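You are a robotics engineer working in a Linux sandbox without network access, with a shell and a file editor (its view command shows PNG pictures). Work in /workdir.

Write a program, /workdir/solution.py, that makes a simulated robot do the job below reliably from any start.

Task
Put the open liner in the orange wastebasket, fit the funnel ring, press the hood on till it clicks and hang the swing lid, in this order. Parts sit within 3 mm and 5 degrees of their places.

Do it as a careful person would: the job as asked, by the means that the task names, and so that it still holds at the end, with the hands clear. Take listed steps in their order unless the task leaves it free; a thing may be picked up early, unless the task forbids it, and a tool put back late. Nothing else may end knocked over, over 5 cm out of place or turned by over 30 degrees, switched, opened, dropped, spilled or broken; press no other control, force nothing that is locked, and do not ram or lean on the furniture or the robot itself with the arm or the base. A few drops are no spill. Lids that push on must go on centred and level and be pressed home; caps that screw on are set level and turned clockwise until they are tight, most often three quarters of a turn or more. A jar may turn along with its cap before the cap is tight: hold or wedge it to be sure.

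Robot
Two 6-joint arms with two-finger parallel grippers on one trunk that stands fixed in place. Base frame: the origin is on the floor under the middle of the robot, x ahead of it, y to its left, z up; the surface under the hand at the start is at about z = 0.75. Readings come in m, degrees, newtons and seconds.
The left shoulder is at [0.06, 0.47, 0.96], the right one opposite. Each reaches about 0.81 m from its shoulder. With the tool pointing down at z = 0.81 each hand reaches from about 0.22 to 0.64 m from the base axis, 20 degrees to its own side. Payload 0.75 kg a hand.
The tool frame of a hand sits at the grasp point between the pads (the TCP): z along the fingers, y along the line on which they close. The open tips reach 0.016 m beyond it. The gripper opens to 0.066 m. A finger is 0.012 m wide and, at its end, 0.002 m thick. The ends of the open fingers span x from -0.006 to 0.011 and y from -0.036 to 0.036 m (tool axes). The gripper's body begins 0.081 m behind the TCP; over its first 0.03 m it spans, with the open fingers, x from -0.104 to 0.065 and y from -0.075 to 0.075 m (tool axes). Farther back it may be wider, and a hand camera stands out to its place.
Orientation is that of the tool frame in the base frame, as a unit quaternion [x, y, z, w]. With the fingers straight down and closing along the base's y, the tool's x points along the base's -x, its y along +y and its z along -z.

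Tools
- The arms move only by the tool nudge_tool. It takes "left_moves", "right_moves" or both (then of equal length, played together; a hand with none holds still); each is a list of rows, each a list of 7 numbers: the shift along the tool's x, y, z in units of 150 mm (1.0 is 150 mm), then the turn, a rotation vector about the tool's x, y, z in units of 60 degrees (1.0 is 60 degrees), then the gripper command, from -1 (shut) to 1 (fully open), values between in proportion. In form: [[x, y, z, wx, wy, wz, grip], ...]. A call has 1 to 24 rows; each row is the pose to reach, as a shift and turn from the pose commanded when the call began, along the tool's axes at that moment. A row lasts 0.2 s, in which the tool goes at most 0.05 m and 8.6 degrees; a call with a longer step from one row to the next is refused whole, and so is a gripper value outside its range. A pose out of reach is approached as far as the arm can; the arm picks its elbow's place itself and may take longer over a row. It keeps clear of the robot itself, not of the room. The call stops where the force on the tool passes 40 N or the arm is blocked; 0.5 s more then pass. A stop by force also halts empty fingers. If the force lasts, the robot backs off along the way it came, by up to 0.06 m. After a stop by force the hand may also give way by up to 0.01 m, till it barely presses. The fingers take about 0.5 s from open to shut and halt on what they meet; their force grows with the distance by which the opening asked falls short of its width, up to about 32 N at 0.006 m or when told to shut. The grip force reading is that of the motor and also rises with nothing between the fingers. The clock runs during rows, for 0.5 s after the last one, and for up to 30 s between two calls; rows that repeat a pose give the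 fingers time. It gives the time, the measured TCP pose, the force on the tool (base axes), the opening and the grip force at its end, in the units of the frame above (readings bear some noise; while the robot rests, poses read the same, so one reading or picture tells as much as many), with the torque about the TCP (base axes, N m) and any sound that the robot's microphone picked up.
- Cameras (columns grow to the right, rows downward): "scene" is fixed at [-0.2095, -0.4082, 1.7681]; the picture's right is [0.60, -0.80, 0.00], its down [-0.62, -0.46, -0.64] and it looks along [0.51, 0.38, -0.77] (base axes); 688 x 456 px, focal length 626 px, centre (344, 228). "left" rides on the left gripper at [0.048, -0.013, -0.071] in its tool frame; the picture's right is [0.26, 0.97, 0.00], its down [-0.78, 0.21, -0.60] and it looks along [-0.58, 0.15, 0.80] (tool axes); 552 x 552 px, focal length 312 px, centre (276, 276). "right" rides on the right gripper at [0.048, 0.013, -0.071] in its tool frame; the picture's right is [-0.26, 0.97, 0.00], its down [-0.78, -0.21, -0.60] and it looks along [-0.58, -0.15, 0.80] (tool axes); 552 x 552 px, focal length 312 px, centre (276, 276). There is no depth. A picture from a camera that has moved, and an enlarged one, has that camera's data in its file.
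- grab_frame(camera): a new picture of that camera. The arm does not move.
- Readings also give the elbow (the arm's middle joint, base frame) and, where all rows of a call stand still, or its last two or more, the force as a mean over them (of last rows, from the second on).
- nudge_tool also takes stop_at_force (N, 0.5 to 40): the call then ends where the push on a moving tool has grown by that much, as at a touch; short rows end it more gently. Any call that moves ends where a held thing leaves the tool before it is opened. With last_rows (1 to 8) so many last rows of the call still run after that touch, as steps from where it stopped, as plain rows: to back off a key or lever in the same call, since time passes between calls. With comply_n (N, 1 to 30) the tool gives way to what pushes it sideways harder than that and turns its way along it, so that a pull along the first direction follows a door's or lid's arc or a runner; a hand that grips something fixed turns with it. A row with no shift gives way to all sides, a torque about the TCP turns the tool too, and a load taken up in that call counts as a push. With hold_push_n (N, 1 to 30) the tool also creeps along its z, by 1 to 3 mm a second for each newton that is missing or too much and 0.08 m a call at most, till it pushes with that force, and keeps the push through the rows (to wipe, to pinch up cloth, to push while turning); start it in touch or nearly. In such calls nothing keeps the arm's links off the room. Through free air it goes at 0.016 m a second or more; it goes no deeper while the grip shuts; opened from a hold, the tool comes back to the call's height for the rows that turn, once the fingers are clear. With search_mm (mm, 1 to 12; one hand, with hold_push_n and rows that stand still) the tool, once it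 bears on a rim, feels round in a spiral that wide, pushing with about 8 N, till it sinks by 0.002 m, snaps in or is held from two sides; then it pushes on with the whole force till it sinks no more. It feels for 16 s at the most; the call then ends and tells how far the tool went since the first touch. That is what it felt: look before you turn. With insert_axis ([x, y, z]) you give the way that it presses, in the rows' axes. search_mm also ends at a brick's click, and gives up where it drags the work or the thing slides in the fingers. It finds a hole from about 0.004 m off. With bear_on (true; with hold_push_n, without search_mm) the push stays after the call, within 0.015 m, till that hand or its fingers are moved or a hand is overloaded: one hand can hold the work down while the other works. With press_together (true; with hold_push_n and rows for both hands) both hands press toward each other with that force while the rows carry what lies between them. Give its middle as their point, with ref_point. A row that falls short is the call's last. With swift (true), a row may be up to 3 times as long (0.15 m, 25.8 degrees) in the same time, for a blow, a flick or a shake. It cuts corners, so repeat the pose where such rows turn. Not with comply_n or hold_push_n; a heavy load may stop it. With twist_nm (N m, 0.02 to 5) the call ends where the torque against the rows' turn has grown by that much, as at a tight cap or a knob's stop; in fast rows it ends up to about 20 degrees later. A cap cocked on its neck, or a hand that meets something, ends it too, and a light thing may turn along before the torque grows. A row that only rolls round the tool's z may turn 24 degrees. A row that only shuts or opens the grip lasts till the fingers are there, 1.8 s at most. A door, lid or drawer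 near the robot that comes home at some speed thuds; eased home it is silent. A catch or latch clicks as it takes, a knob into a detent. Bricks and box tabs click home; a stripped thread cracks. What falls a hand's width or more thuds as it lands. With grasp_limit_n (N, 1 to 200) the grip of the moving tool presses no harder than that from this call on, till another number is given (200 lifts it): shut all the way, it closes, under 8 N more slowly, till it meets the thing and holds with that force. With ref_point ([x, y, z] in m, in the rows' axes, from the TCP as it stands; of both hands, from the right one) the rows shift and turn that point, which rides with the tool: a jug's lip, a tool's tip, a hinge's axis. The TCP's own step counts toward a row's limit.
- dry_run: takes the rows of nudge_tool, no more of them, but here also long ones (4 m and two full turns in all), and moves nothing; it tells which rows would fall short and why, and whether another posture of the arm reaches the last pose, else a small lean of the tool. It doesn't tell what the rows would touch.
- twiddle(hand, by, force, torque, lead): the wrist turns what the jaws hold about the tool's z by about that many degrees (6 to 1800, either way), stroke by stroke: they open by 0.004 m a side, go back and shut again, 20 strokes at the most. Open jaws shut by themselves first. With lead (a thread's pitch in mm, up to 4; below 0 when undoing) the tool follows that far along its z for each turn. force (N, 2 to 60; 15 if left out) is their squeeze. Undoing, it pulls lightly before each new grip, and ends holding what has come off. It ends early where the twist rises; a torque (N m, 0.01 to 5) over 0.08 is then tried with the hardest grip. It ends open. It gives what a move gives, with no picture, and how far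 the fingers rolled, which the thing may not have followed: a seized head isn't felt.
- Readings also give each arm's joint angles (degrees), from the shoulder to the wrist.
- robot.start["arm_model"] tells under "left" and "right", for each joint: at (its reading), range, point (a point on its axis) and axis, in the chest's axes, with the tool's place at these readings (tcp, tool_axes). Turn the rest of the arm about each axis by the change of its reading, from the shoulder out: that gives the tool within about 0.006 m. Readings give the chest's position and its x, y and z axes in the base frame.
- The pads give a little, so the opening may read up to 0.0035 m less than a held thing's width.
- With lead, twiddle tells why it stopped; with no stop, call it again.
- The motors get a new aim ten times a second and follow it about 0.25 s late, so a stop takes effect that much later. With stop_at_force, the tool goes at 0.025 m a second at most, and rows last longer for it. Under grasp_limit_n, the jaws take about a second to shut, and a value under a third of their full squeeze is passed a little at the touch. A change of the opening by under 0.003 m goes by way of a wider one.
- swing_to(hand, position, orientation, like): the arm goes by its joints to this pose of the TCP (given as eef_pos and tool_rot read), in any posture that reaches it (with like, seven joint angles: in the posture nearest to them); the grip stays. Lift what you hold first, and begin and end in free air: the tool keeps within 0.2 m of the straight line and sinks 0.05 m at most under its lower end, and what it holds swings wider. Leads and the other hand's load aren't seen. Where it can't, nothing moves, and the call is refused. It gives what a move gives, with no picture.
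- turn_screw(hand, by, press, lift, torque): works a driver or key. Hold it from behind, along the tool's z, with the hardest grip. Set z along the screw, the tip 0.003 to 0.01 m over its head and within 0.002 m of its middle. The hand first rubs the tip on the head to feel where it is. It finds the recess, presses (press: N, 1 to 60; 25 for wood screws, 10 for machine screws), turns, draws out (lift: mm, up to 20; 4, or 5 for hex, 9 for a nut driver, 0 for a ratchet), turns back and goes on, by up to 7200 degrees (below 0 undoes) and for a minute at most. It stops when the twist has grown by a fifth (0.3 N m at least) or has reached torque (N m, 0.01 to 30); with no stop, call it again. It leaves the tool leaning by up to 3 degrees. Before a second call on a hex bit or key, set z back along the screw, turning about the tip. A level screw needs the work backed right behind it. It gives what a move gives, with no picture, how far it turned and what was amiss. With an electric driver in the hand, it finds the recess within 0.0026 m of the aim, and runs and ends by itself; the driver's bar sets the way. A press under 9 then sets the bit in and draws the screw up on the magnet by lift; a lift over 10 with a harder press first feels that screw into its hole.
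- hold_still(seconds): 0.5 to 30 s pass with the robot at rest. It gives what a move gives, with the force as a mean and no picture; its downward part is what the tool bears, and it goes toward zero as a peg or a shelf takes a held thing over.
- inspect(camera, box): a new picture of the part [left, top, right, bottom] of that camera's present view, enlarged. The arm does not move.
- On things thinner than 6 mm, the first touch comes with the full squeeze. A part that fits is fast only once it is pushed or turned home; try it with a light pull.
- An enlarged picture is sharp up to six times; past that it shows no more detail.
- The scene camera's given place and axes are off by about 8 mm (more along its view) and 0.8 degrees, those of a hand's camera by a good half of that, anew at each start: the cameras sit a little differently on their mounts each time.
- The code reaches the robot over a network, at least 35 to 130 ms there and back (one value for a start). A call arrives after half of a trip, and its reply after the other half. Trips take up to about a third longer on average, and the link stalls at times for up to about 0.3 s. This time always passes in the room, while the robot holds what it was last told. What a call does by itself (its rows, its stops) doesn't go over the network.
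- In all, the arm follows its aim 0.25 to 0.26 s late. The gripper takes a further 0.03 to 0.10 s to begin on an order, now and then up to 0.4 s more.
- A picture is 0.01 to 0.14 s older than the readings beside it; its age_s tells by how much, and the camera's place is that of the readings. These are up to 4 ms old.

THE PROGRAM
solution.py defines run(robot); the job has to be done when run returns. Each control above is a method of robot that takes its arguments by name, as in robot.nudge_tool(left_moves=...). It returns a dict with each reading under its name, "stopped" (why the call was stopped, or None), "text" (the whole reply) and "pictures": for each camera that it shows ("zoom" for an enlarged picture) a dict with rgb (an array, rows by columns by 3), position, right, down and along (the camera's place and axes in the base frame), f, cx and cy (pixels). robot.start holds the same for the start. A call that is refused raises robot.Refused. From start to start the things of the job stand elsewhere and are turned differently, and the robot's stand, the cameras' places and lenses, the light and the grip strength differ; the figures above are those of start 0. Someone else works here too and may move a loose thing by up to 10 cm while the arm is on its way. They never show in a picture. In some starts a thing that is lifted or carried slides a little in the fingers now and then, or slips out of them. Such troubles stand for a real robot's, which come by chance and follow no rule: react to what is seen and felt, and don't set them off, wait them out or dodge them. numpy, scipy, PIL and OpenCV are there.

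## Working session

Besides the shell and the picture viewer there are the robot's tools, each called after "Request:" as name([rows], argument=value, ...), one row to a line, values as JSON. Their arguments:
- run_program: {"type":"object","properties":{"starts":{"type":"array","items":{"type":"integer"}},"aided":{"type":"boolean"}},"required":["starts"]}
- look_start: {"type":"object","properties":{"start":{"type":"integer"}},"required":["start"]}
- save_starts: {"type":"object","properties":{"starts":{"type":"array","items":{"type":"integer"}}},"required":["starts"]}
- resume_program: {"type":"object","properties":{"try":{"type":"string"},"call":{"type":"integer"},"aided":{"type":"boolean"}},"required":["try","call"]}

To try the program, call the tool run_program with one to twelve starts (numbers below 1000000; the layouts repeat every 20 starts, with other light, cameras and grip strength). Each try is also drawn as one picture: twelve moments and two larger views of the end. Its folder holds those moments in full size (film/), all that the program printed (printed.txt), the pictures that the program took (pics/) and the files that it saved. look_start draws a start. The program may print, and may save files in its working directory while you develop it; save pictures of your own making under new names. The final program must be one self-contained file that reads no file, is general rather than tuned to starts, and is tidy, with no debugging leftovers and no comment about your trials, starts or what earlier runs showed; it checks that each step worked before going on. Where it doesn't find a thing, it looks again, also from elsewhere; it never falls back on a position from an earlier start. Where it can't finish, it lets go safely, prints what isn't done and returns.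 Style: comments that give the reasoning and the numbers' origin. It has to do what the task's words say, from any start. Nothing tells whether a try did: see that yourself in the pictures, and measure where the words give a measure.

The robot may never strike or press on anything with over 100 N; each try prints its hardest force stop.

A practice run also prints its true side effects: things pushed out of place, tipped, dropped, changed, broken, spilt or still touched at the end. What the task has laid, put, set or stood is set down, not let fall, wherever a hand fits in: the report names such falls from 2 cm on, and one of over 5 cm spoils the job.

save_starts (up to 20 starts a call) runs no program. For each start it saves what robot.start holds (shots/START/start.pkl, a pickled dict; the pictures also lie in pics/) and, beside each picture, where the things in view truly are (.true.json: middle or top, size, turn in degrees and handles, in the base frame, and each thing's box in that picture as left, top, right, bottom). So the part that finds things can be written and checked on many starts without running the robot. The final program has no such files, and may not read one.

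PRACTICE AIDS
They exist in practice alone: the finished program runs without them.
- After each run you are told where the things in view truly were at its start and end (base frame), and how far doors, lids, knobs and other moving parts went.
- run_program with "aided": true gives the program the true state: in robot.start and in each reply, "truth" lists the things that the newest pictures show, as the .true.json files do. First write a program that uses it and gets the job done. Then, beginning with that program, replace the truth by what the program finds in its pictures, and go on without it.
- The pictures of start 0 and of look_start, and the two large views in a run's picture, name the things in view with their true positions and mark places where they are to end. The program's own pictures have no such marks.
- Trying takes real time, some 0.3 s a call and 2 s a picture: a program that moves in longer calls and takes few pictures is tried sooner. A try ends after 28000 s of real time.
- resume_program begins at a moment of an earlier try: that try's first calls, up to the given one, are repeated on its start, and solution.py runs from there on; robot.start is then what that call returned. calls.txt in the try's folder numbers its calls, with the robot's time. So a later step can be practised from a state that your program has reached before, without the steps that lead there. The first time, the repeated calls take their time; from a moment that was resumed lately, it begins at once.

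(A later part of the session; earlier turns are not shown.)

```bash
cd /workdir && sed -n 258,325p src/f_job.py; cat dev/exp13.py; cat dev/t_nudge.py; cat dev/sub.py; cat dev/see.py; cat dev/s.sh dev/d.sh
```

```text
            self.plan = None
        with contextlib.suppress(Trouble):  # the right hand may be in its way
            self.rig.left.retreat()
        self.rig.right.retreat()
        self.rig.left.retreat()

    # ------------------------------------------------------------ fitting

    def measure(self, shape, starts, basket_doubt, doubt=ROUGHLY):
        """Fits a part, from the best of several first guesses, and the basket to new pictures.

        The observer has seen the basket uncovered from its posts, so its views are the reference.
        """
        rig, observer, pictures = self.rig, self.observer, []
        middle = apply(starts[0], (0, 0, shape.size[2] / 2)) * 0.6 + apply(self.basket, (0, 0, 0.1)) * 0.4
        for _, correction in self.rounds():
            pictures.append(rig.picture(observer, middle, 0.125 + 0.4 * max(0, middle[2] - 0.9)))
            if correction is not None:
                pictures[-1].camera = Body(correction @ observer.as_read() @ observer.mount, RETURNED)
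        watching = list(pictures)
        if self.plan and shape is not LINER:  # the liner fills the view of the hand that holds it
            pictures.append(rig.picture(self.plan.hand))
        cameras, fits = [picture.camera.pose for picture in pictures], []
        for start in starts:
            for picture, camera in zip(pictures, cameras):
                picture.camera.pose = camera
            bodies = part, stack = Body(start, doubt, shape), Body(self.basket, basket_doubt, self.stack)
            fit(pictures, bodies)
            fits.append((agreement(watching, part, bodies), agreement(watching, stack, bodies), part.pose, stack.pose))
            notes = (notes if len(fits) > 1 else []) + [(sum(fits[-1][:2]), len(fits), " ".join("%.2f/%d" % p.support(b, bodies) for p in pictures for b in bodies), "cam", fmt(offset(cameras[-1], pictures[-1].camera.pose)), "basket", fmt(offset(self.basket, stack.pose)))]  #D
            if any(share > (0.76 if len(fits) < 3 else 0.66) and below > 0.55 for share, below, _, _ in fits):
                break
        *shares, frame, basket = max(fits, key=lambda entry: entry[0] + entry[1])
        print("  fit %d of" % len(fits), *max(notes)[1:]); keep(self, shape, pictures, cameras, starts, basket_doubt, frame, basket)  #D
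        tint = max(colour_share(picture, Body(frame, FIXED, shape), [Body(basket, FIXED, self.stack)]) for picture in watching)
        print("  tint %.2f" % tint)  #D
        if shares[0] < 0.5 or shares[1] < 0.38 or tint < 0.27:
            raise Trouble(f"the {shape.name} and the basket do not show as they should")
        self.basket = basket
        return frame

    def measure_held(self, basket_doubt):
        """As measure, for the part in the hand, which may have swung or slid about the pinch."""
        self.check_grip()
        plan, tool = self.plan, self.plan.hand.tool()
        pinch, frame = apply(tool @ TIP, (0, 0, -8 * MM)), tool @ self.in_hand
        # It droops about the pinched wall, by giving way, and swings about the closing line, by slipping.
        axis = unit(np.cross((0, 0, 1), tool[:3, 1])) * np.sign(tool[:3, 1] @ (frame[:3, 3] - pinch))
        starts = [about(pinch, axis * droop * DEG) @ frame for droop in (0, 7, -7, 14, 21)]
        starts += [shift(z=-6 * MM) @ start for start in starts[:2]]
        starts += [about(pinch, tool[:3, 1] * swing * DEG) @ frame for swing in (-10, 10, -20, 20)]
        held = self.measure(plan.shape, starts, basket_doubt)
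        self.in_hand = inverse(plan.hand.tool()) @ held
        print("  in hand", fmt(offset(inverse(plan.grip), self.in_hand)), "at", fmt(offset(same_way(self.seat(plan.shape, self.basket), held), held)), plan.hand.width()); tru(self.rig.reading, plan.shape)  #D
        return held

    def tools_in(self):
        """The held part's poses on its way in, and the tool poses that bring it there."""
        plan, shape, tool = self.plan, self.plan.shape, self.plan.hand.tool()
        held = tool @ self.in_hand
        seat = same_way(self.seat(shape, self.basket), held)
        across = np.array([plan.pinch.closing == 0, plan.pinch.closing == 90])
        side = np.where((plan.grip @ TIP)[:2, 3] > 0, -1, 1)  # the end away from the fingers
        if shape is HOOD:
            # Its low corner pushes the ring back where that juts out over the rim.
            jut = (inverse(seat) @ self.basket @ self.fitted[RING])[:2, 3]
            side = np.where(np.abs(jut) > 0.7 * MM, np.sign(jut), side)
        droop = np.arcsin(-held[2, :2] @ (side * across)) / DEG
def T(job,shape,label):
    job.rig.rest(); print('  --',label); tru(job.rig.reading,shape)
def tool_at(job,quarter,depth,slant,inset,opening):
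    rim=job.basket@spin(z=quarter*np.pi/2)@shift(0,np.roll(BASKET.size[:2],quarter)[1],.1487); opts=[]
    for hand,lean,flip in itertools.product(job.rig.hands,range(-40,41,8),(0,np.pi)):
        tool=rim@spin(x=-slant*DEG)@shift(0,-inset,-depth)@spin(y=lean*DEG)@spin(z=flip)@DOWN@inverse(TIP)
        p=solve_path(hand,[shift(z=depth+.03)@tool,tool])
        if p is not None: opts.append((abs(lean)+max(0,55*DEG-p[:,2].min())/DEG,hand,tool))
    c,hand,tool=min(opts,key=lambda o:o[0]); print('  tool',hand.name,c)
    job.rig.other(hand).park(); hand.opening=opening; hand.visit(shift(z=depth+.025)@tool)
    frame=job.basket@job.loose
    return hand,job.confirm(hand,LINER,frame)@inverse(frame)@tool
def leave(job,hand,up):
    hand.follow(shift(z=.02)@hand.tool()); T(job,LINER,'left'); hand.glide(shift(z=up)@hand.tool(),.3); hand.park(); job.inspect(LINER)
def deep(job):
    q,e,_=job.next_push(LINER); print('== deep',q,e)
    hand,tool=tool_at(job,q,.055,-8,.012+.002,.05); hand.land(tool,.2); T(job,LINER,'in')
    for w in (40,34,28,24,20,16):
        hand.grip(w*MM); T(job,LINER,'w %d'%w)
    hand.grip(.05); T(job,LINER,'open'); leave(job,hand,.05)
def lift(job):
    q,_,_=job.next_push(LINER); e=-(spin(z=-q*np.pi/2)@job.loose)[1,3]; w=np.roll(LINER.size[:2],q)[1]; print('== lift',q,e)
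    hand,tool=tool_at(job,q,.0205,0,np.roll(BASKET.size[:2],q)[1]-w+.7*MM+e,8*MM); hand.land(tool,.2); T(job,LINER,'in')
    hand.grip(0); T(job,LINER,'shut %s'%hand.width()); t0=hand.tool(); h=e*(2*w-3*MM)/.128
    hand.land(shift(z=h)@t0,.1); T(job,LINER,'up %.1f %s'%(h/MM,(inverse(job.basket)[:3,:3]@(hand.tool()-t0)[:3,3]/MM).round(1)))
    hand.grip(hand.width()+3*MM); T(job,LINER,'open'); leave(job,hand,.02)
def main(robot):
    job,_=resume(robot,('033_start125',94))
    for h in job.rig.hands: h.caution=1
    job.inspect(LINER); deep(job); lift(job); lift(job)
from lib import *
for st in range(20):
    start=pickle.load(open(f'/workdir/shots/{st}/start.pkl','rb'))
    class R: pass
    R.start=start; rig=Rig(R); B=truth(st)[BASKET]; out=[]
    for sh in (LINER,RING):
      for q in range(4):
        l,w=np.roll(BASKET.size[:2],q); wall=B@spin(z=q*np.pi/2)@shift(0,w,.1487); c=plan_nudge(rig.hands,sh,wall)
        out.append('NONE' if c is None else '%s l%3.0f s%2.0f'%(c[0].name[0],np.arcsin(c[1][:3,2]@wall[:3,0])/DEG,-np.arcsin(c[1][:3,2]@wall[:3,1])/DEG))
    print(st,B[:2,3].round(2),' | '.join(out))
def sub(p,*pairs):
    p='/workdir/src/'+p; s=open(p).read()
    for a,b in zip(pairs[::2],pairs[1::2]):
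        assert s.count(a)==1,(p,s.count(a),a)
        s=s.replace(a,b)
    open(p,'w').write(s)
def method(p,name,new):
    """replaces a def (to the next def/section of the same or lower indent)"""
    import re
    p='/workdir/src/'+p; s=open(p).read()
    m=re.search(r'^( *)def %s\(.*?(?=\n\n(?:\n|\1(?:def |# ---))|\Z)'%name,s,re.S|re.M); assert m,name
    open(p,'w').write(s[:m.start()]+new.strip('\n')+s[m.end():]+('\n' if m.end()==len(s) else ''))
from lib import *
ims=[]
for a in sys.argv[1:]:
    run,k=a.split(':'); m=meas(run)[int(k)]
    pics,bodies=scene(m)
    ims+=[draw(p,bodies) for p in pics]
mont(ims,'/workdir/v/see.png',4 if len(ims)>4 else 2,size=None if len(ims)<=4 else 480)
#!/bin/bash
# s.sh RUN... : summary
for r in "$@"; do echo "#### $r"; grep -v 'seen \|relocate\|  post\|landed\|  @\|confirm\|  fit \|tint\|width' /workdir/runs/$r/diag.txt | awk '/in hand/{skip=1;next} /TRUE/{if(skip){skip=0;next}} /  miss/{n++;next} /  push/{skip=1;p=$0;next} {if(n){printf "(%d looks)",n;n=0}; if(p){print p;p=""}; print}' | sed 's/ basket \[0\.[0-9]*, .*//; s/  */ /g' | cut -c1-150; done
#!/bin/bash
# d.sh RUN FROM TO : diagnostics between two headings
sed -n "/^== $2/,/^== ${3:-zzz}/p" /workdir/runs/$1/diag.txt | grep -v 'seen \|relocate\|confirm\|  post\|landed' | sed 's/ basket \[0\.[0-9]*, .*//; s/  */ /g' | cut -c1-170
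```

```bash
cd /workdir && cat src/c_arm.py src/d_rig.py
```

```text
# ---------------------------------------------------------------- arms

class Linkage:
    """Kinematics of one arm, sized from robot.start["arm_model"].

    The six angles turn about z, y, y, z, y, z of an arm that points straight up at zero.
    """

    def __init__(self, start, hand):
        model = start["arm_model"][hand]
        chest = from_axes(*start["chest axes"], start["chest position"])
        joints = [0, 1, 3, 4, 5, 6]  # the model's third joint is a dummy without travel
        _, shoulder, elbow, _, wrist, _ = np.array(model["point"])[joints]
        self.base = chest @ shift(*shoulder)
        self.upper, self.fore, self.palm = np.linalg.norm(
            np.diff([shoulder, elbow, wrist, model["tcp"]], axis=0), axis=1)
        # The upper arm is cranked forward; the left arm counts its three rolls the other way.
        self.crank = np.arccos(unit(elbow - shoulder)[2]) - model["at"][1] * DEG
        mirror = np.sign(model["axis"][0][2])
        self.limits = np.sort(np.array(model["range"])[joints].T * (mirror, 1, 1, mirror, 1, mirror), 0) * DEG

    def frames(self, angles):
        """Frames after each of the six joints; the last one is the tool's."""
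        a = angles
        steps = (spin(z=a[0]), spin(y=a[1]),
                 pose(self.upper * np.array([np.sin(self.crank), 0, np.cos(self.crank)]), (0, a[2], 0)),
                 spin(z=a[3]), pose((0, 0, self.fore), (0, a[4], 0)), pose((0, 0, self.palm), (0, 0, a[5])))
        return list(itertools.accumulate(steps, np.matmul, initial=self.base))[1:]

    def tool(self, angles):
        return self.frames(angles)[-1]

    def levers(self, angles):
        """The lever that a downward force at the tool has on each joint."""
        frames = self.frames(angles)
        return np.array([frame[:3, axis] @ np.cross((frames[5] - frame)[:3, 3], (0, 0, -1))
                         for frame, axis in zip(frames, (2, 1, 1, 2, 1, 2))])

    def angles(self, tool):
        """Joint angles with the elbow up and the wrist bent down, or None out of reach."""
        tool = inverse(self.base) @ tool
        x, y, z = tool[:3, 3] - self.palm * tool[:3, 2]
        bend = (x * x + y * y + z * z - self.upper ** 2 - self.fore ** 2) / (2 * self.upper * self.fore)
        if abs(bend) > 1.01:
            return None
        bend = np.arccos(np.clip(bend, -1, 1))
        waist = np.arctan2(y, x)
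        lean = np.arctan2(np.hypot(x, y), z) - np.arctan2(self.fore * np.sin(bend), self.upper + self.fore * np.cos(bend))
        wrist = (spin(y=-lean - bend) @ spin(z=-waist) @ tool)[:3, :3]
        return np.array([waist, lean - self.crank, bend + self.crank, np.arctan2(wrist[1, 2], wrist[0, 2]),
                         np.arccos(np.clip(wrist[2, 2], -1, 1)), np.arctan2(wrist[2, 1], -wrist[2, 0])])

    def solve(self, tool):
        """As angles, but None also near a joint's limit, the stretched arm or the robot's body."""
        angles = self.angles(tool)
        if angles is None or angles[2] < self.crank + 12 * DEG or angles[4] < 15 * DEG:
            return None
        # The robot keeps its hands off its platform and its arms' feet; dry runs showed by how much.
        x, y, z = apply(tool, HULL).T
        if (((x < 0.195) & (z < 0.835)) | ((np.hypot(x - self.base[0, 3], y - self.base[1, 3]) < 0.11) & (z < 1))).any():
            return None
        return angles if ((angles > self.limits[0] + 7 * DEG) & (angles < self.limits[1] - 7 * DEG)).all() else None


class Trouble(Exception):
    """A step did not work out; the text says how."""


# The joints are soft and have friction. Measured: each gives by SAG for a metre of lever, and
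# slides only while its command leads by LEAD, plus LEAD_BY_LEVER for a metre of lever.
SAG = np.array([0, 2.05, 1.43, 1.6, 1.6, 0]) * DEG
LEAD = np.array([0.28, 0, 0.2, 0.2, 0.18, 0.35]) * DEG
LEAD_BY_LEVER = np.array([0, 1.45, 1.1, 0, 0, 0]) * DEG
FULL_OPENING = 0.066
DOWN = spin(y=np.pi)  # fingers down, closing along y
PARKING = (0.24, 0.45, 1.14)  # high, and ahead of the shoulder (left hand; mirrored for the right)


class Hand:
    """One arm. All poses here are true ones: the readings are corrected by `error`."""

    def __init__(self, rig, name):
        self.rig, self.name = rig, name
        self.side = 1 if name == "left" else -1
        self.linkage = Linkage(rig.reading, name)
        self.error = np.zeros(6)  # true minus read joint angles, learnt from the pictures
        self.aim = self.read()  # joint angles last asked for
        self.bias, self.drag = np.zeros(6), np.zeros(6)  # sag and friction beyond the model, here and now
        self.opening = FULL_OPENING  # opening last commanded
        self.caution = 1  # weight of firmness and clearance in the choice of grips; it grows with each mishap
        self.mount, self.mount_quality = camera_mount(name, rig.reading["pictures"][name])

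    def as_read(self):
        reading = self.rig.reading
        return pose(reading[self.name + "_eef_pos"], Rotation.from_quat(reading[self.name + "_tool_rot"]).as_rotvec())

    def read(self):
        return self.linkage.angles(self.as_read())

    def tool(self):
        return self.linkage.tool(self.read() + self.error)

    def width(self):
        return self.rig.reading[self.name + "_gripper_width"]

    def looking(self, eye, target, up):
        """Tool pose that puts the camera at eye, with the target 18 degrees above the picture's
        middle, where the fingers do not hide it."""
        along = unit(np.subtract(target, eye))
        right = unit(np.cross(along, up))
        return from_axes(right, np.cross(along, right), along, eye) @ spin(x=-18 * DEG) @ inverse(self.mount)

    def angles_for(self, tool):
        angles = self.linkage.angles(tool)
        if angles is None:
            raise Trouble(f"a pose is out of the {self.name} hand's reach")
        return angles - self.error

    def sag(self, angles):
        return SAG * self.linkage.levers(angles)

    def rows(self, path):
        """Rows for nudge_tool that lead through these joint angles, with the sag made good."""
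        origin, *tools = (self.linkage.tool(angles - self.sag(angles)) for angles in (self.aim, *path))
        return [[*map(float, offset(origin, tool) / np.repeat([0.15, 60 * DEG], 3)),
                 2 * float(self.opening) / FULL_OPENING - 1] for tool in tools]

    def play(self, path, **options):
        for k in range(0, len(path), 24):
            self.rig.send({self: path[k:k + 24]}, **options)

    def timed(self, corners, pace):
        """Joint angles for each 0.2 s along the corners, at pace times 0.15 m and 35 degrees a second."""
        path = np.concatenate([corners[:1]] + [np.linspace(a, b, 9)[1:] for a, b in zip(corners, corners[1:])])
        tools = [self.linkage.tool(angles) for angles in path]
        steps = np.array([offset(a, b) for a, b in zip(tools, tools[1:])]).reshape(-1, 2, 3)
        clock = np.r_[0, np.cumsum((np.linalg.norm(steps, axis=2) / (0.03, 7 * DEG)).max(1) / pace + 1e-6)]
        ticks = np.linspace(0, clock[-1], int(clock[-1]) + 2)[1:]
        return np.array([np.interp(ticks, clock, joint) for joint in path.T]).T

    def move(self, waypoints, pace=1.0):
        self.play(self.timed([self.aim, *waypoints], pace))

    def go(self, tool, pace=1.0):
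        self.move([self.angles_for(tool)], pace)

    def glide(self, tool, pace=0.5):
        """As go, but in a straight line."""
        start = self.tool()
        self.move([self.angles_for(moved(start, offset(start, tool) * share))
                   for share in (0.25, 0.5, 0.75, 1)], pace)

    def drawn_back(self, tool):
        """The waypoint over a pose, and nearer to the shoulder, by which the hand comes and goes, if it is in reach."""
        homeward = 0.03 * unit((self.linkage.base - tool)[:2, 3])
        ways = [self.linkage.solve(shift(*homeward, up) @ tool) for up in (0.11, 0.07, 0.04)]
        return [angles - self.error for angles in ways if angles is not None][:1]

    def park(self):
        parking = self.angles_for(shift(*np.multiply(PARKING, (1, self.side, 1))) @ DOWN)
        if np.abs(parking - self.aim)[:5].max() > 3 * DEG:
            low = self.tool()[2, 3] < 1.08
            self.move(self.drawn_back(self.tool()) * int(low) + [np.r_[parking[:5], self.aim[5]]])
        # Rows count from the robot's last command, which a stop leaves unknown. Free air tells it.
        if np.abs(self.aim - self.read()).max() > 1.5 * DEG:
            print("  resync", (self.aim - self.read()) / DEG)  #D
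            self.aim = self.read()
        self.bias, self.drag = np.zeros(6), np.zeros(6)

    def retreat(self):
        """Parks from wherever a mishap has left the hand."""
        if self.tool()[2, 3] < 0.96:
            self.glide(self.tool() @ shift(z=-0.035), 0.2)
        self.park()

    def visit(self, tool):
        """Goes to a pose by way of the parking place, where the wide hand has room to roll."""
        self.park()
        goal = self.angles_for(tool)
        self.move([np.r_[self.aim[:5], goal[5]]], 1.2)
        self.move(self.drawn_back(tool) + [goal])

    def grip(self, opening, **options):
        self.opening = opening
        self.play([self.aim] * 4, **options)

    def step(self, goal, pace, free):
        """A precise move to joint angles, good to about 1 mm. The command leads each joint by what
        its friction takes, and lets off at the end, or the joint would creep on.

        What a move through free air misses by goes half into the next one's lead.
        """
        here = self.read()
        course = np.sign(goal - here) * (np.abs(goal - here) > 0.08 * DEG)
        lead = self.bias + course * (LEAD + LEAD_BY_LEVER * np.abs(self.linkage.levers(goal)) + self.drag)
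        path = [here, *self.timed([here, goal], pace), goal, goal, goal]
        self.play([angles + lead for angles in path] + [goal + self.bias])
        if free:
            miss = np.clip(goal - self.read(), -0.6 * DEG, 0.6 * DEG) * (np.abs(goal - here) > 0.25 * DEG) / 4
            self.bias, self.drag = self.bias + miss, self.drag + course * miss

    def follow(self, tool, pace=0.1, free=False):
        """Goes precisely along a straight line, in steps of 25 mm at most."""
        start = self.tool()
        way = offset(start, tool)
        for share in np.linspace(0, 1, int(np.linalg.norm(way[:3]) / 0.025) + 2)[1:]:
            self.step(self.angles_for(moved(start, way * share)), pace, free)

    def land(self, tool, pace=0.2):
        """As follow, through free air, with up to three more steps to get within 0.8 mm sideways."""
        for _ in range(4):
            self.follow(tool, pace, free=True)
            if np.linalg.norm((self.tool() - tool)[:3, 3] * (1, 1, 0.5)) < 0.8 * MM:
                break


# ---------------------------------------------------------------- seeing with the hands

WORK_AREA = ((0.14, 0.7), (-0.77, 0.63))
# Camera places and the points looked at (left hand; mirrored for the right) for searching the
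# table: high, and on the robot's side of the clutter at the back.
LOOKOUTS = [((0.25, 0.42, 1.24), (0.38, 0.4, 0.76)), ((0.25, 0.22, 1.24), (0.4, 0.16, 0.78)),
            ((0.32, 0.1, 1.2), (0.44, -0.02, 0.83)), ((0.38, 0.3, 1.24), (0.5, 0.25, 0.78)),
            ((0.18, 0.3, 1.2), (0.26, 0.2, 0.78)), ((0.36, 0.55, 1.22), (0.45, 0.58, 0.76))]
UNCALIBRATED = (0.01,) * 3 + (3 * DEG,) * 3
CALIBRATED = (4 * MM,) * 3 + (1.2 * DEG,) * 3


class Rig:
    """The robot, its hands and what is known about the parts' places."""

    def __init__(self, robot):
        self.robot, self.reading = robot, robot.start
        self.hands = [Hand(self, name) for name in HANDS]
        self.left, self.right = self.hands
        self.spots = []  # x, y and yaw of each place where a part has stood
        self.spot_of = {}  # part's name -> index of its present spot
        self.snapped = False  # whether the microphone has heard something snap home
        self.sightings = []  # (hand, read joint angles, index of the spot, part in the tool frame)

    def other(self, hand):
        return self.right if hand is self.left else self.left

    def place(self, shape):
        x, y, yaw = self.spots[self.spot_of[shape.name]]
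        return shift(x, y, TABLE) @ spin(z=yaw)

    def new_spot(self, shape, frame):
        """Notes that a part has come to stand elsewhere."""
        self.spot_of[shape.name] = len(self.spots)
        self.spots.append(np.r_[frame[:2, 3], heading(frame)])

    def send(self, paths, **options):
        """Moves one hand or both; paths gives the joint angles for each of their rows."""
        try:
            self.reading = self.robot.nudge_tool(
                **{hand.name + "_moves": hand.rows(path) for hand, path in paths.items()}, **options)
        except self.robot.Refused as refusal:
            raise Trouble(f"a move was refused ({refusal})") from None
        self.snapped |= "snap" in str(self.reading.get("heard"))
        short = any(np.abs(path[-1] - hand.read()).max() > 8 * DEG for hand, path in paths.items())
        for hand, path in paths.items():
            # After a stop, or a row that fell short, the robot's command is where the tool is.
            hand.aim = hand.read() + hand.sag(hand.read()) if self.reading["stopped"] or short else np.array(path[-1])
            hand.caution += bool(self.reading["stopped"])
        if self.reading["stopped"] or short:
            raise Trouble(f"a move ended early ({self.reading['stopped'] or 'out of reach'})")

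    def rest(self, seconds=0.5):
        self.reading = self.robot.hold_still(seconds=seconds)

    def picture(self, hand, around=None, radius=0.125):
        """A new picture of the hand's camera, enlarged to a ball around a point if one is given."""
        camera = hand.tool() @ hand.mount
        if around is None:
            data = self.robot.grab_frame(camera=hand.name)["pictures"][hand.name]
            if hand.mount_quality < 0.9 and hand.width() > FULL_OPENING - 0.6 * MM:
                hand.mount, hand.mount_quality = max(
                    (hand.mount, hand.mount_quality), camera_mount(hand.name, data), key=lambda m: m[1])
                camera = hand.tool() @ hand.mount
        else:
            lens = self.robot.start["pictures"][hand.name]
            size = len(lens["rgb"])
            x, y, z = apply(inverse(camera), around)
            half = int(np.clip(1.1 * lens["f"] * radius / z, 70, size / 2))
            u, v = np.clip(np.array([x, y]) * lens["f"] / z + size / 2, half, size - half).astype(int).tolist()
            data = self.robot.inspect(camera=hand.name, box=[u - half, v - half, u + half, v + half])["pictures"]["zoom"]
        known = sum(sighting[0] is hand for sighting in self.sightings) > 2
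        return Picture(data, Body(camera, CALIBRATED if known else UNCALIBRATED),
                       [apply(inverse(camera) @ h.tool(), gripper_surface(h.width())) for h in self.hands])

    def calibrate(self):
        """Fits the joints' errors and the spots to the sightings so far.

        Constant joint offsets explain the readings' error to about 1 mm and 0.3 degrees.
        """
        spread = np.tile([0.4, 0.8, 0.8, 2.5, 2.5, 2.5], 2) * DEG

        def misfit(values):
            errors, spots = values[:12].reshape(2, 6), values[12:].reshape(-1, 3)
            return np.concatenate([values[:12] / spread] + [
                offset(shift(*spots[number, :2], TABLE) @ spin(z=spots[number, 2]),
                       hand.linkage.tool(angles + errors[self.hands.index(hand)]) @ seen)
                / np.repeat([1.5 * MM, 0.6 * DEG], 3) for hand, angles, number, seen in self.sightings])

        values = np.concatenate([hand.error for hand in self.hands] + self.spots)
        for _ in range(2):
            miss = misfit(values)
            weight = (1 + (miss / 2) ** 2) ** -0.25
            jacobian = np.array([misfit(values + 1e-6 * e) - miss for e in np.eye(len(values))]).T / 1e-6
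            values = values - np.linalg.lstsq(jacobian * weight[:, None], miss * weight, rcond=1e-9)[0]
        self.left.error, self.right.error = values[:12].reshape(2, 6)
        self.spots = list(values[12:].reshape(-1, 3))

    def record(self, hand, picture, part):
        """Learns from a part that stands upright on the table; returns its pose as this hand sees it."""
        name, seen = part.shape.name, part.pose
        if name in self.spot_of:
            seen = same_way(seen, self.place(part.shape))
            step = offset(self.place(part.shape), seen)
        if (name not in self.spot_of or np.hypot(*step[:2]) > 3 * picture.camera.doubt[0]
                or abs(step[5]) > 3 * picture.camera.doubt[5]):
            self.new_spot(part.shape, seen)
        in_tool = hand.mount @ inverse(picture.camera.pose) @ seen
        self.sightings.append((hand, hand.read(), self.spot_of[name], in_tool))
        self.calibrate()
        picture.camera.pose = hand.tool() @ hand.mount
        print("  seen", hand.name, name, self.spot_of[name], fmt(offset(self.place(part.shape), hand.tool() @ in_tool)))  #D
        return hand.tool() @ in_tool

    def search(self, hand, shapes, looks=1):
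        """Looks from one lookout after the other, at least `looks`, till all shapes are found.

        Returns those that were not.
        """
        missing = list(shapes)
        self.other(hand).park()
        hand.park()
        for number, lookout in enumerate(LOOKOUTS):
            if not missing and number >= looks:
                break
            hand.opening = FULL_OPENING
            hand.go(hand.looking(*np.multiply(lookout, (1, hand.side, 1)), up=(-1, 0, 0)))
            picture = self.picture(hand)
            for shape in shapes:
                part = recognise(picture, shape, WORK_AREA, [self.place(shape)] if shape.name in self.spot_of else [])
                if part:
                    self.record(hand, picture, part)
                    missing = [other for other in missing if other is not shape]
        hand.park()
        return missing

    def relocate(self, hand, shape, picture):
        """Fits a part that should stand near its last place to the picture, and learns from that.

        Returns its pose as this hand sees it; the picture's camera is left to go with that pose.
        """
        last, camera, fits = self.place(shape), picture.camera.pose, []
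        for x, y in ((0, 0), (1, 0), (-1, 0), (0, 1), (0, -1)):
            picture.camera.pose, part = camera, Body(last @ shift(0.01 * x, 0.01 * y), STANDING, shape)
            fit([picture], [part])
            support, count = picture.support(part)
            print("  relocate %.2f/%d" % (support, count), fmt(offset(last, part.pose)))  #D
            fits.append((support * (count > 60), part, picture.camera.pose))
            if max(entry[0] for entry in fits) > (0.85 if len(fits) < 3 else 0.75):
                break
        support, part, picture.camera.pose = max(fits, key=lambda entry: entry[0])
        if support < 0.57 or np.abs(offset(last, part.pose)[:2]).max() > 0.025:
            raise Trouble(f"the {shape.name} is not where it was")
        return same_way(self.record(hand, picture, part), last)
```

```bash
cd /workdir && cat src/a_geometry.py
```

```text
import collections
import contextlib
import copy
import itertools

import cv2
import numpy as np
from scipy.spatial.transform import Rotation

MM = 0.001
DEG = np.pi / 180
TABLE = 0.75  # height of the work surface, from the robot's description
HANDS = ("left", "right")


# ---------------------------------------------------------------- rigid motions

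def pose(position=(0, 0, 0), turn=(0, 0, 0)):
    """4 x 4 pose from a position and a rotation vector."""
    result = np.eye(4)
    result[:3, :3] = Rotation.from_rotvec(turn).as_matrix()
    result[:3, 3] = position
    return result


def shift(x=0.0, y=0.0, z=0.0):
    return pose((x, y, z))


def spin(x=0.0, y=0.0, z=0.0):
    return pose(turn=(x, y, z))


def inverse(frame):
    result = np.eye(4)
    result[:3, :3] = frame[:3, :3].T
    result[:3, 3] = -frame[:3, :3].T @ frame[:3, 3]
    return result


def apply(frame, points):
    return np.asarray(points) @ frame[:3, :3].T + frame[:3, 3]


def offset(frame, other):
    """Shift and rotation vector that lead from frame to other, in the frame's axes."""
    step = inverse(frame) @ other
    return np.r_[step[:3, 3], Rotation.from_matrix(step[:3, :3]).as_rotvec()]


def moved(frame, step):
    """The reverse of offset."""
    return frame @ pose(step[:3], step[3:])


def from_axes(x, y, z, position):
    """Pose from axes that are rounded, hence not quite square to each other."""
    return pose(position, Rotation.from_matrix(np.c_[x, y, z]).as_rotvec())


def heading(frame):
    return np.arctan2(frame[1, 0], frame[0, 0])


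def same_way(frame, like):
    """The pose, or its half turn (after which all parts look the same), whichever is nearer to like."""
    return frame if frame[:3, 0] @ like[:3, 0] > 0 else frame @ spin(z=np.pi)


def about(point, turn):
    """A turn by a rotation vector about a point."""
    return pose(point, turn) @ shift(*-np.asarray(point))


def unit(vectors):
    return vectors / np.maximum(np.linalg.norm(vectors, axis=-1, keepdims=True), 1e-12)


def dot(a, b):
    return (a * b).sum(-1)


# ---------------------------------------------------------------- shapes

def outline(half_x, half_y, z, radius=0):
    """Level rectangle, with rounded corners if a radius is given."""
    points = []
    for k, (sx, sy) in enumerate(((1, 1), (-1, 1), (-1, -1), (1, -1))):
        for angle in np.linspace(k, k + 1, 5 if radius else 1) * np.pi / 2:
            points.append((sx * (half_x - radius) + radius * np.cos(angle),
                           sy * (half_y - radius) + radius * np.sin(angle), z))
    return points


def skin(*loops):
    """Triangles that join each closed loop to the next."""
    return [triangle for a, b in zip(loops, loops[1:]) for i in range(len(a))
            for triangle in ((a[i - 1], a[i], b[i]), (a[i - 1], b[i], b[i - 1]))]


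def cap(loop):
    return [(loop[0], a, b) for a, b in zip(loop[1:], loop[2:])]


def slab(x0, x1, top, bottom):
    """Prism along x; top and bottom give the y >= 0 half of its symmetric section."""
    top, bottom = ([(-y, z) for y, z in half[::-1] if y > 0] + half for half in (top, bottom))
    ends = [[(x, y, z) for y, z in top + bottom[::-1]] for x in (x0, x1)]
    return skin(*ends) + [triangle for e in ends for i in range(len(top) - 1)
                          for triangle in cap([e[i], e[i + 1], e[-2 - i], e[-1 - i]])]


def rod(x0, x1, z, radius):
    ends = [[(x, radius * np.cos(a), z + radius * np.sin(a))
             for a in np.arange(14) * np.pi / 7] for x in (x0, x1)]
    return skin(*ends) + cap(ends[1])


def behind(triangles, eye, points):
    """Which points have a triangle between them and the eye."""
    rays, corners = points - eye, triangles - eye
    sides = np.cross(corners, np.roll(corners, -1, 1))
    volume = dot(sides[:, 0], corners[:, 2])
    a, b, c = (rays @ (sides[:, k] * np.sign(volume)[:, None]).T for k in range(3))
    # A point's own faces must not count, so the last 0.4 mm of the ray are left out.
    reach = 1 - 0.4 * MM / np.linalg.norm(rays, axis=1, keepdims=True)
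    return ((a > 0) & (b > 0) & (c > 0) & (np.abs(volume) < (a + b + c) * reach)).any(1)


class Shape:
    """A part's surface and points every 3 mm along its edges.

    The origin is the middle of the part's foot, x runs along its long side. `painted` are the
    faces that show the part's colour from above; `slack` is how far the real part may differ.
    The arguments are in mm.
    """

    def __init__(self, name, colour, triangles, painted=None, slack=0.6):
        self.name, self.colour, self.slack = name, colour, slack * MM
        self.triangles, self.painted = np.array(triangles) * MM, np.array(painted or triangles) * MM
        self.size = np.abs(self.triangles).max((0, 1))
        wings = {}
        for triangle in self.triangles.round(7):
            for k in range(3):
                ends = tuple(sorted(map(tuple, (triangle[k - 2], triangle[k - 1]))))
                wings.setdefault(ends, []).append(triangle[k])
        samples = []
        for (a, b), tips in wings.items():
            a, span = np.array(a), np.subtract(b, a)
            along, tips = unit(span), np.array([tips[0], tips[-1]]) - a
            faces = unit(tips - np.outer(tips @ along, along))
            count = int(np.linalg.norm(span) / (3 * MM) + 0.5)
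            if faces[0] @ faces[1] > -0.995:
                samples += [(a + span * (i + 0.5) / count, along, *faces) for i in range(count)]
        self.points, self.along, self.face_a, self.face_b = np.array(samples).transpose(1, 0, 2)
        # The facets of something rounded show as an edge only on the contour.
        self.sharp = dot(self.face_a, self.face_b) > -0.75
        self.tints = np.full(len(self.points), colour, object)

    def joined(self, other, frame, edges=True):
        """The basket's shape with a part fixed on top, whose colour is then the one to look for.

        The basket hides what is under 0.13 m. A ring's edges are dropped once it is covered,
        since the hood may have pushed it.
        """
        both = copy.copy(self)
        both.colour, both.painted = other.colour, apply(frame, other.painted)
        both.painted = both.painted[both.painted[:, :, 2].min(1) > 0.13]
        both.triangles = np.concatenate([self.triangles, apply(frame, other.triangles)])
        both.size = np.abs(both.triangles).max((0, 1))
        added = {"points": apply(frame, other.points), "sharp": other.sharp, "tints": other.tints,
                 **{name: getattr(other, name) @ frame[:3, :3].T for name in ("along", "face_a", "face_b")}}
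        old, new = self.tints != "white", (added["points"][:, 2] > 0.125) & edges
        for name, values in added.items():
            setattr(both, name, np.concatenate([getattr(self, name)[old], values[new]]))
        return both

    def visible(self, eye):
        """Indices of the edge points seen from eye, and which of them lie on a contour."""
        across = np.cross(self.along, self.points - eye)
        contour = dot(across, self.face_a) * dot(across, self.face_b) > 0
        index = np.flatnonzero(contour | self.sharp)
        index = index[~behind(self.triangles, eye, self.points[index])]
        return index, contour[index]


def make_shapes():
    """The five parts. The sizes (mm) were measured by fitting these forms to enlarged pictures."""
    foot, floor = outline(67.6, 54.6, 0, 8), outline(65, 52.5, 4, 5)
    rim = [outline(73.85 + out, 61.35 + out, 148.7 + up, 7.4 + out)
           for out, up in 1.5 * np.array([(np.cos(a), np.sin(a)) for a in np.linspace(0, np.pi, 6)])]
    basket = cap(foot) + cap(floor) + skin(foot, *rim, floor)
    heel = [outline(60.5 - inset, 46.8 - inset, z, 3.5 - inset) for inset, z in ((2.5, 0), (0.7, 0.7), (0, 2.5))]
    mouth = outline(60.8, 47.5, 132, 3.5)
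    liner = cap(heel[0]) + skin(*heel, mouth)
    section = [outline(*corner) for corner in (
        (75, 62.5, 25), (66.2, 53.7, 25), (66.2, 53.7, 22.5), (67.3, 54.8, 22.49),
        (44.5, 32.3, 0.8), (46.4, 34.4, 0), (69.3, 56.8, 22.5), (75, 62.5, 22.5))]
    ring, flange = skin(*section, section[0]), skin(*section[:2])
    section = [outline(*corner) for corner in (
        (79.2, 66.7, 0), (79.1, 66.6, 18), (59.2, 49.5, 18), (59.2, 49.5, 15.5),
        (76.5, 64, 15.5), (76.5, 64, 0))]
    gable = [(3.1, 46.3), (3.11, 51), (7.8, 56.8), (55.5, 18.01)]
    hood = skin(*section, section[0])
    lid = (slab(-58.2, 58.2, [(0, 30.8), (46, 2.6)], [(0, 27), (44.8, 0)])
           + slab(-21.6, 21.6, [(2.7, 44.2)], [(2.7, 29)]))
    for side in (1, -1):
        hood += slab(side * 59.3, side * 64.2, gable, [(y, 18) for y, _ in gable])
        lid += rod(side * 58.2, side * 68, 28.9, 2.4)
    return (Shape("wastebasket", "orange", basket), Shape("liner", "black", liner, liner + cap(mouth), slack=1.6),
            Shape("funnel ring", "white", ring, flange), Shape("hood", "slate", hood),
            Shape("swing lid", "orange", lid))


BASKET, LINER, RING, HOOD, LID = make_shapes()

TIP = shift(3 * MM, 0, 16 * MM)  # middle of the fingers' end in the tool frame
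# Points on the gripper's hull: the body as the robot's description gives it, fingers, camera and wrist.
HULL = np.array([(x, y, z) for x in (-0.104, -0.02, 0.065) for y in (-0.075, 0, 0.075) for z in (-0.081, -0.111)]
                + [(x, y, -0.036) for x in (-0.023, 0.021) for y in (-0.045, 0.045)]
                + [(0.06, 0, -0.06), (0, 0, -0.16), (0, 0, -0.21)])
# A finger's outline as its own camera sees it, in the tool frame with y counted from the
# pad: the back, the end and the front edge. Triangulated from pictures at several openings.
FINGER_EDGES = np.array([[(15.4, 16.4, -18), (9.1, 2.1, 14)],
                         [(7.6, 0.4, 16), (-0.9, 0.4, 16)],
                         [(-3.1, 0.7, 11), (-15.6, 4.1, -25)]]) * MM


def gripper_surface(opening):
    """Triangles that wrap the fingers and the hand a little generously, in the tool frame."""
    def section(x0, x1, y0, y1, z):
        return [(x0, y0, z), (x1, y0, z), (x1, y1, z), (x0, y1, z)]

    finger = [section(-3.5, 10, -0.7, 3, 17.3), section(-15.5, 17, 0, 18.5, -18),
              section(-23, 21, 0, 32, -36), section(-34, 21, 0, 42, -72)]
    finger = np.array(skin(*finger) + cap(finger[0])) + (0, opening / 2 / MM, 0)
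    body = [section(-34, 21, -75, 75, -72), section(-45, 30, -75, 75, -115),
            section(-30, 30, -30, 30, -116), section(-30, 30, -30, 30, -220)]
    return np.concatenate([finger, finger * (1, -1, 1), skin(*body) + cap(body[0])]) * MM
```

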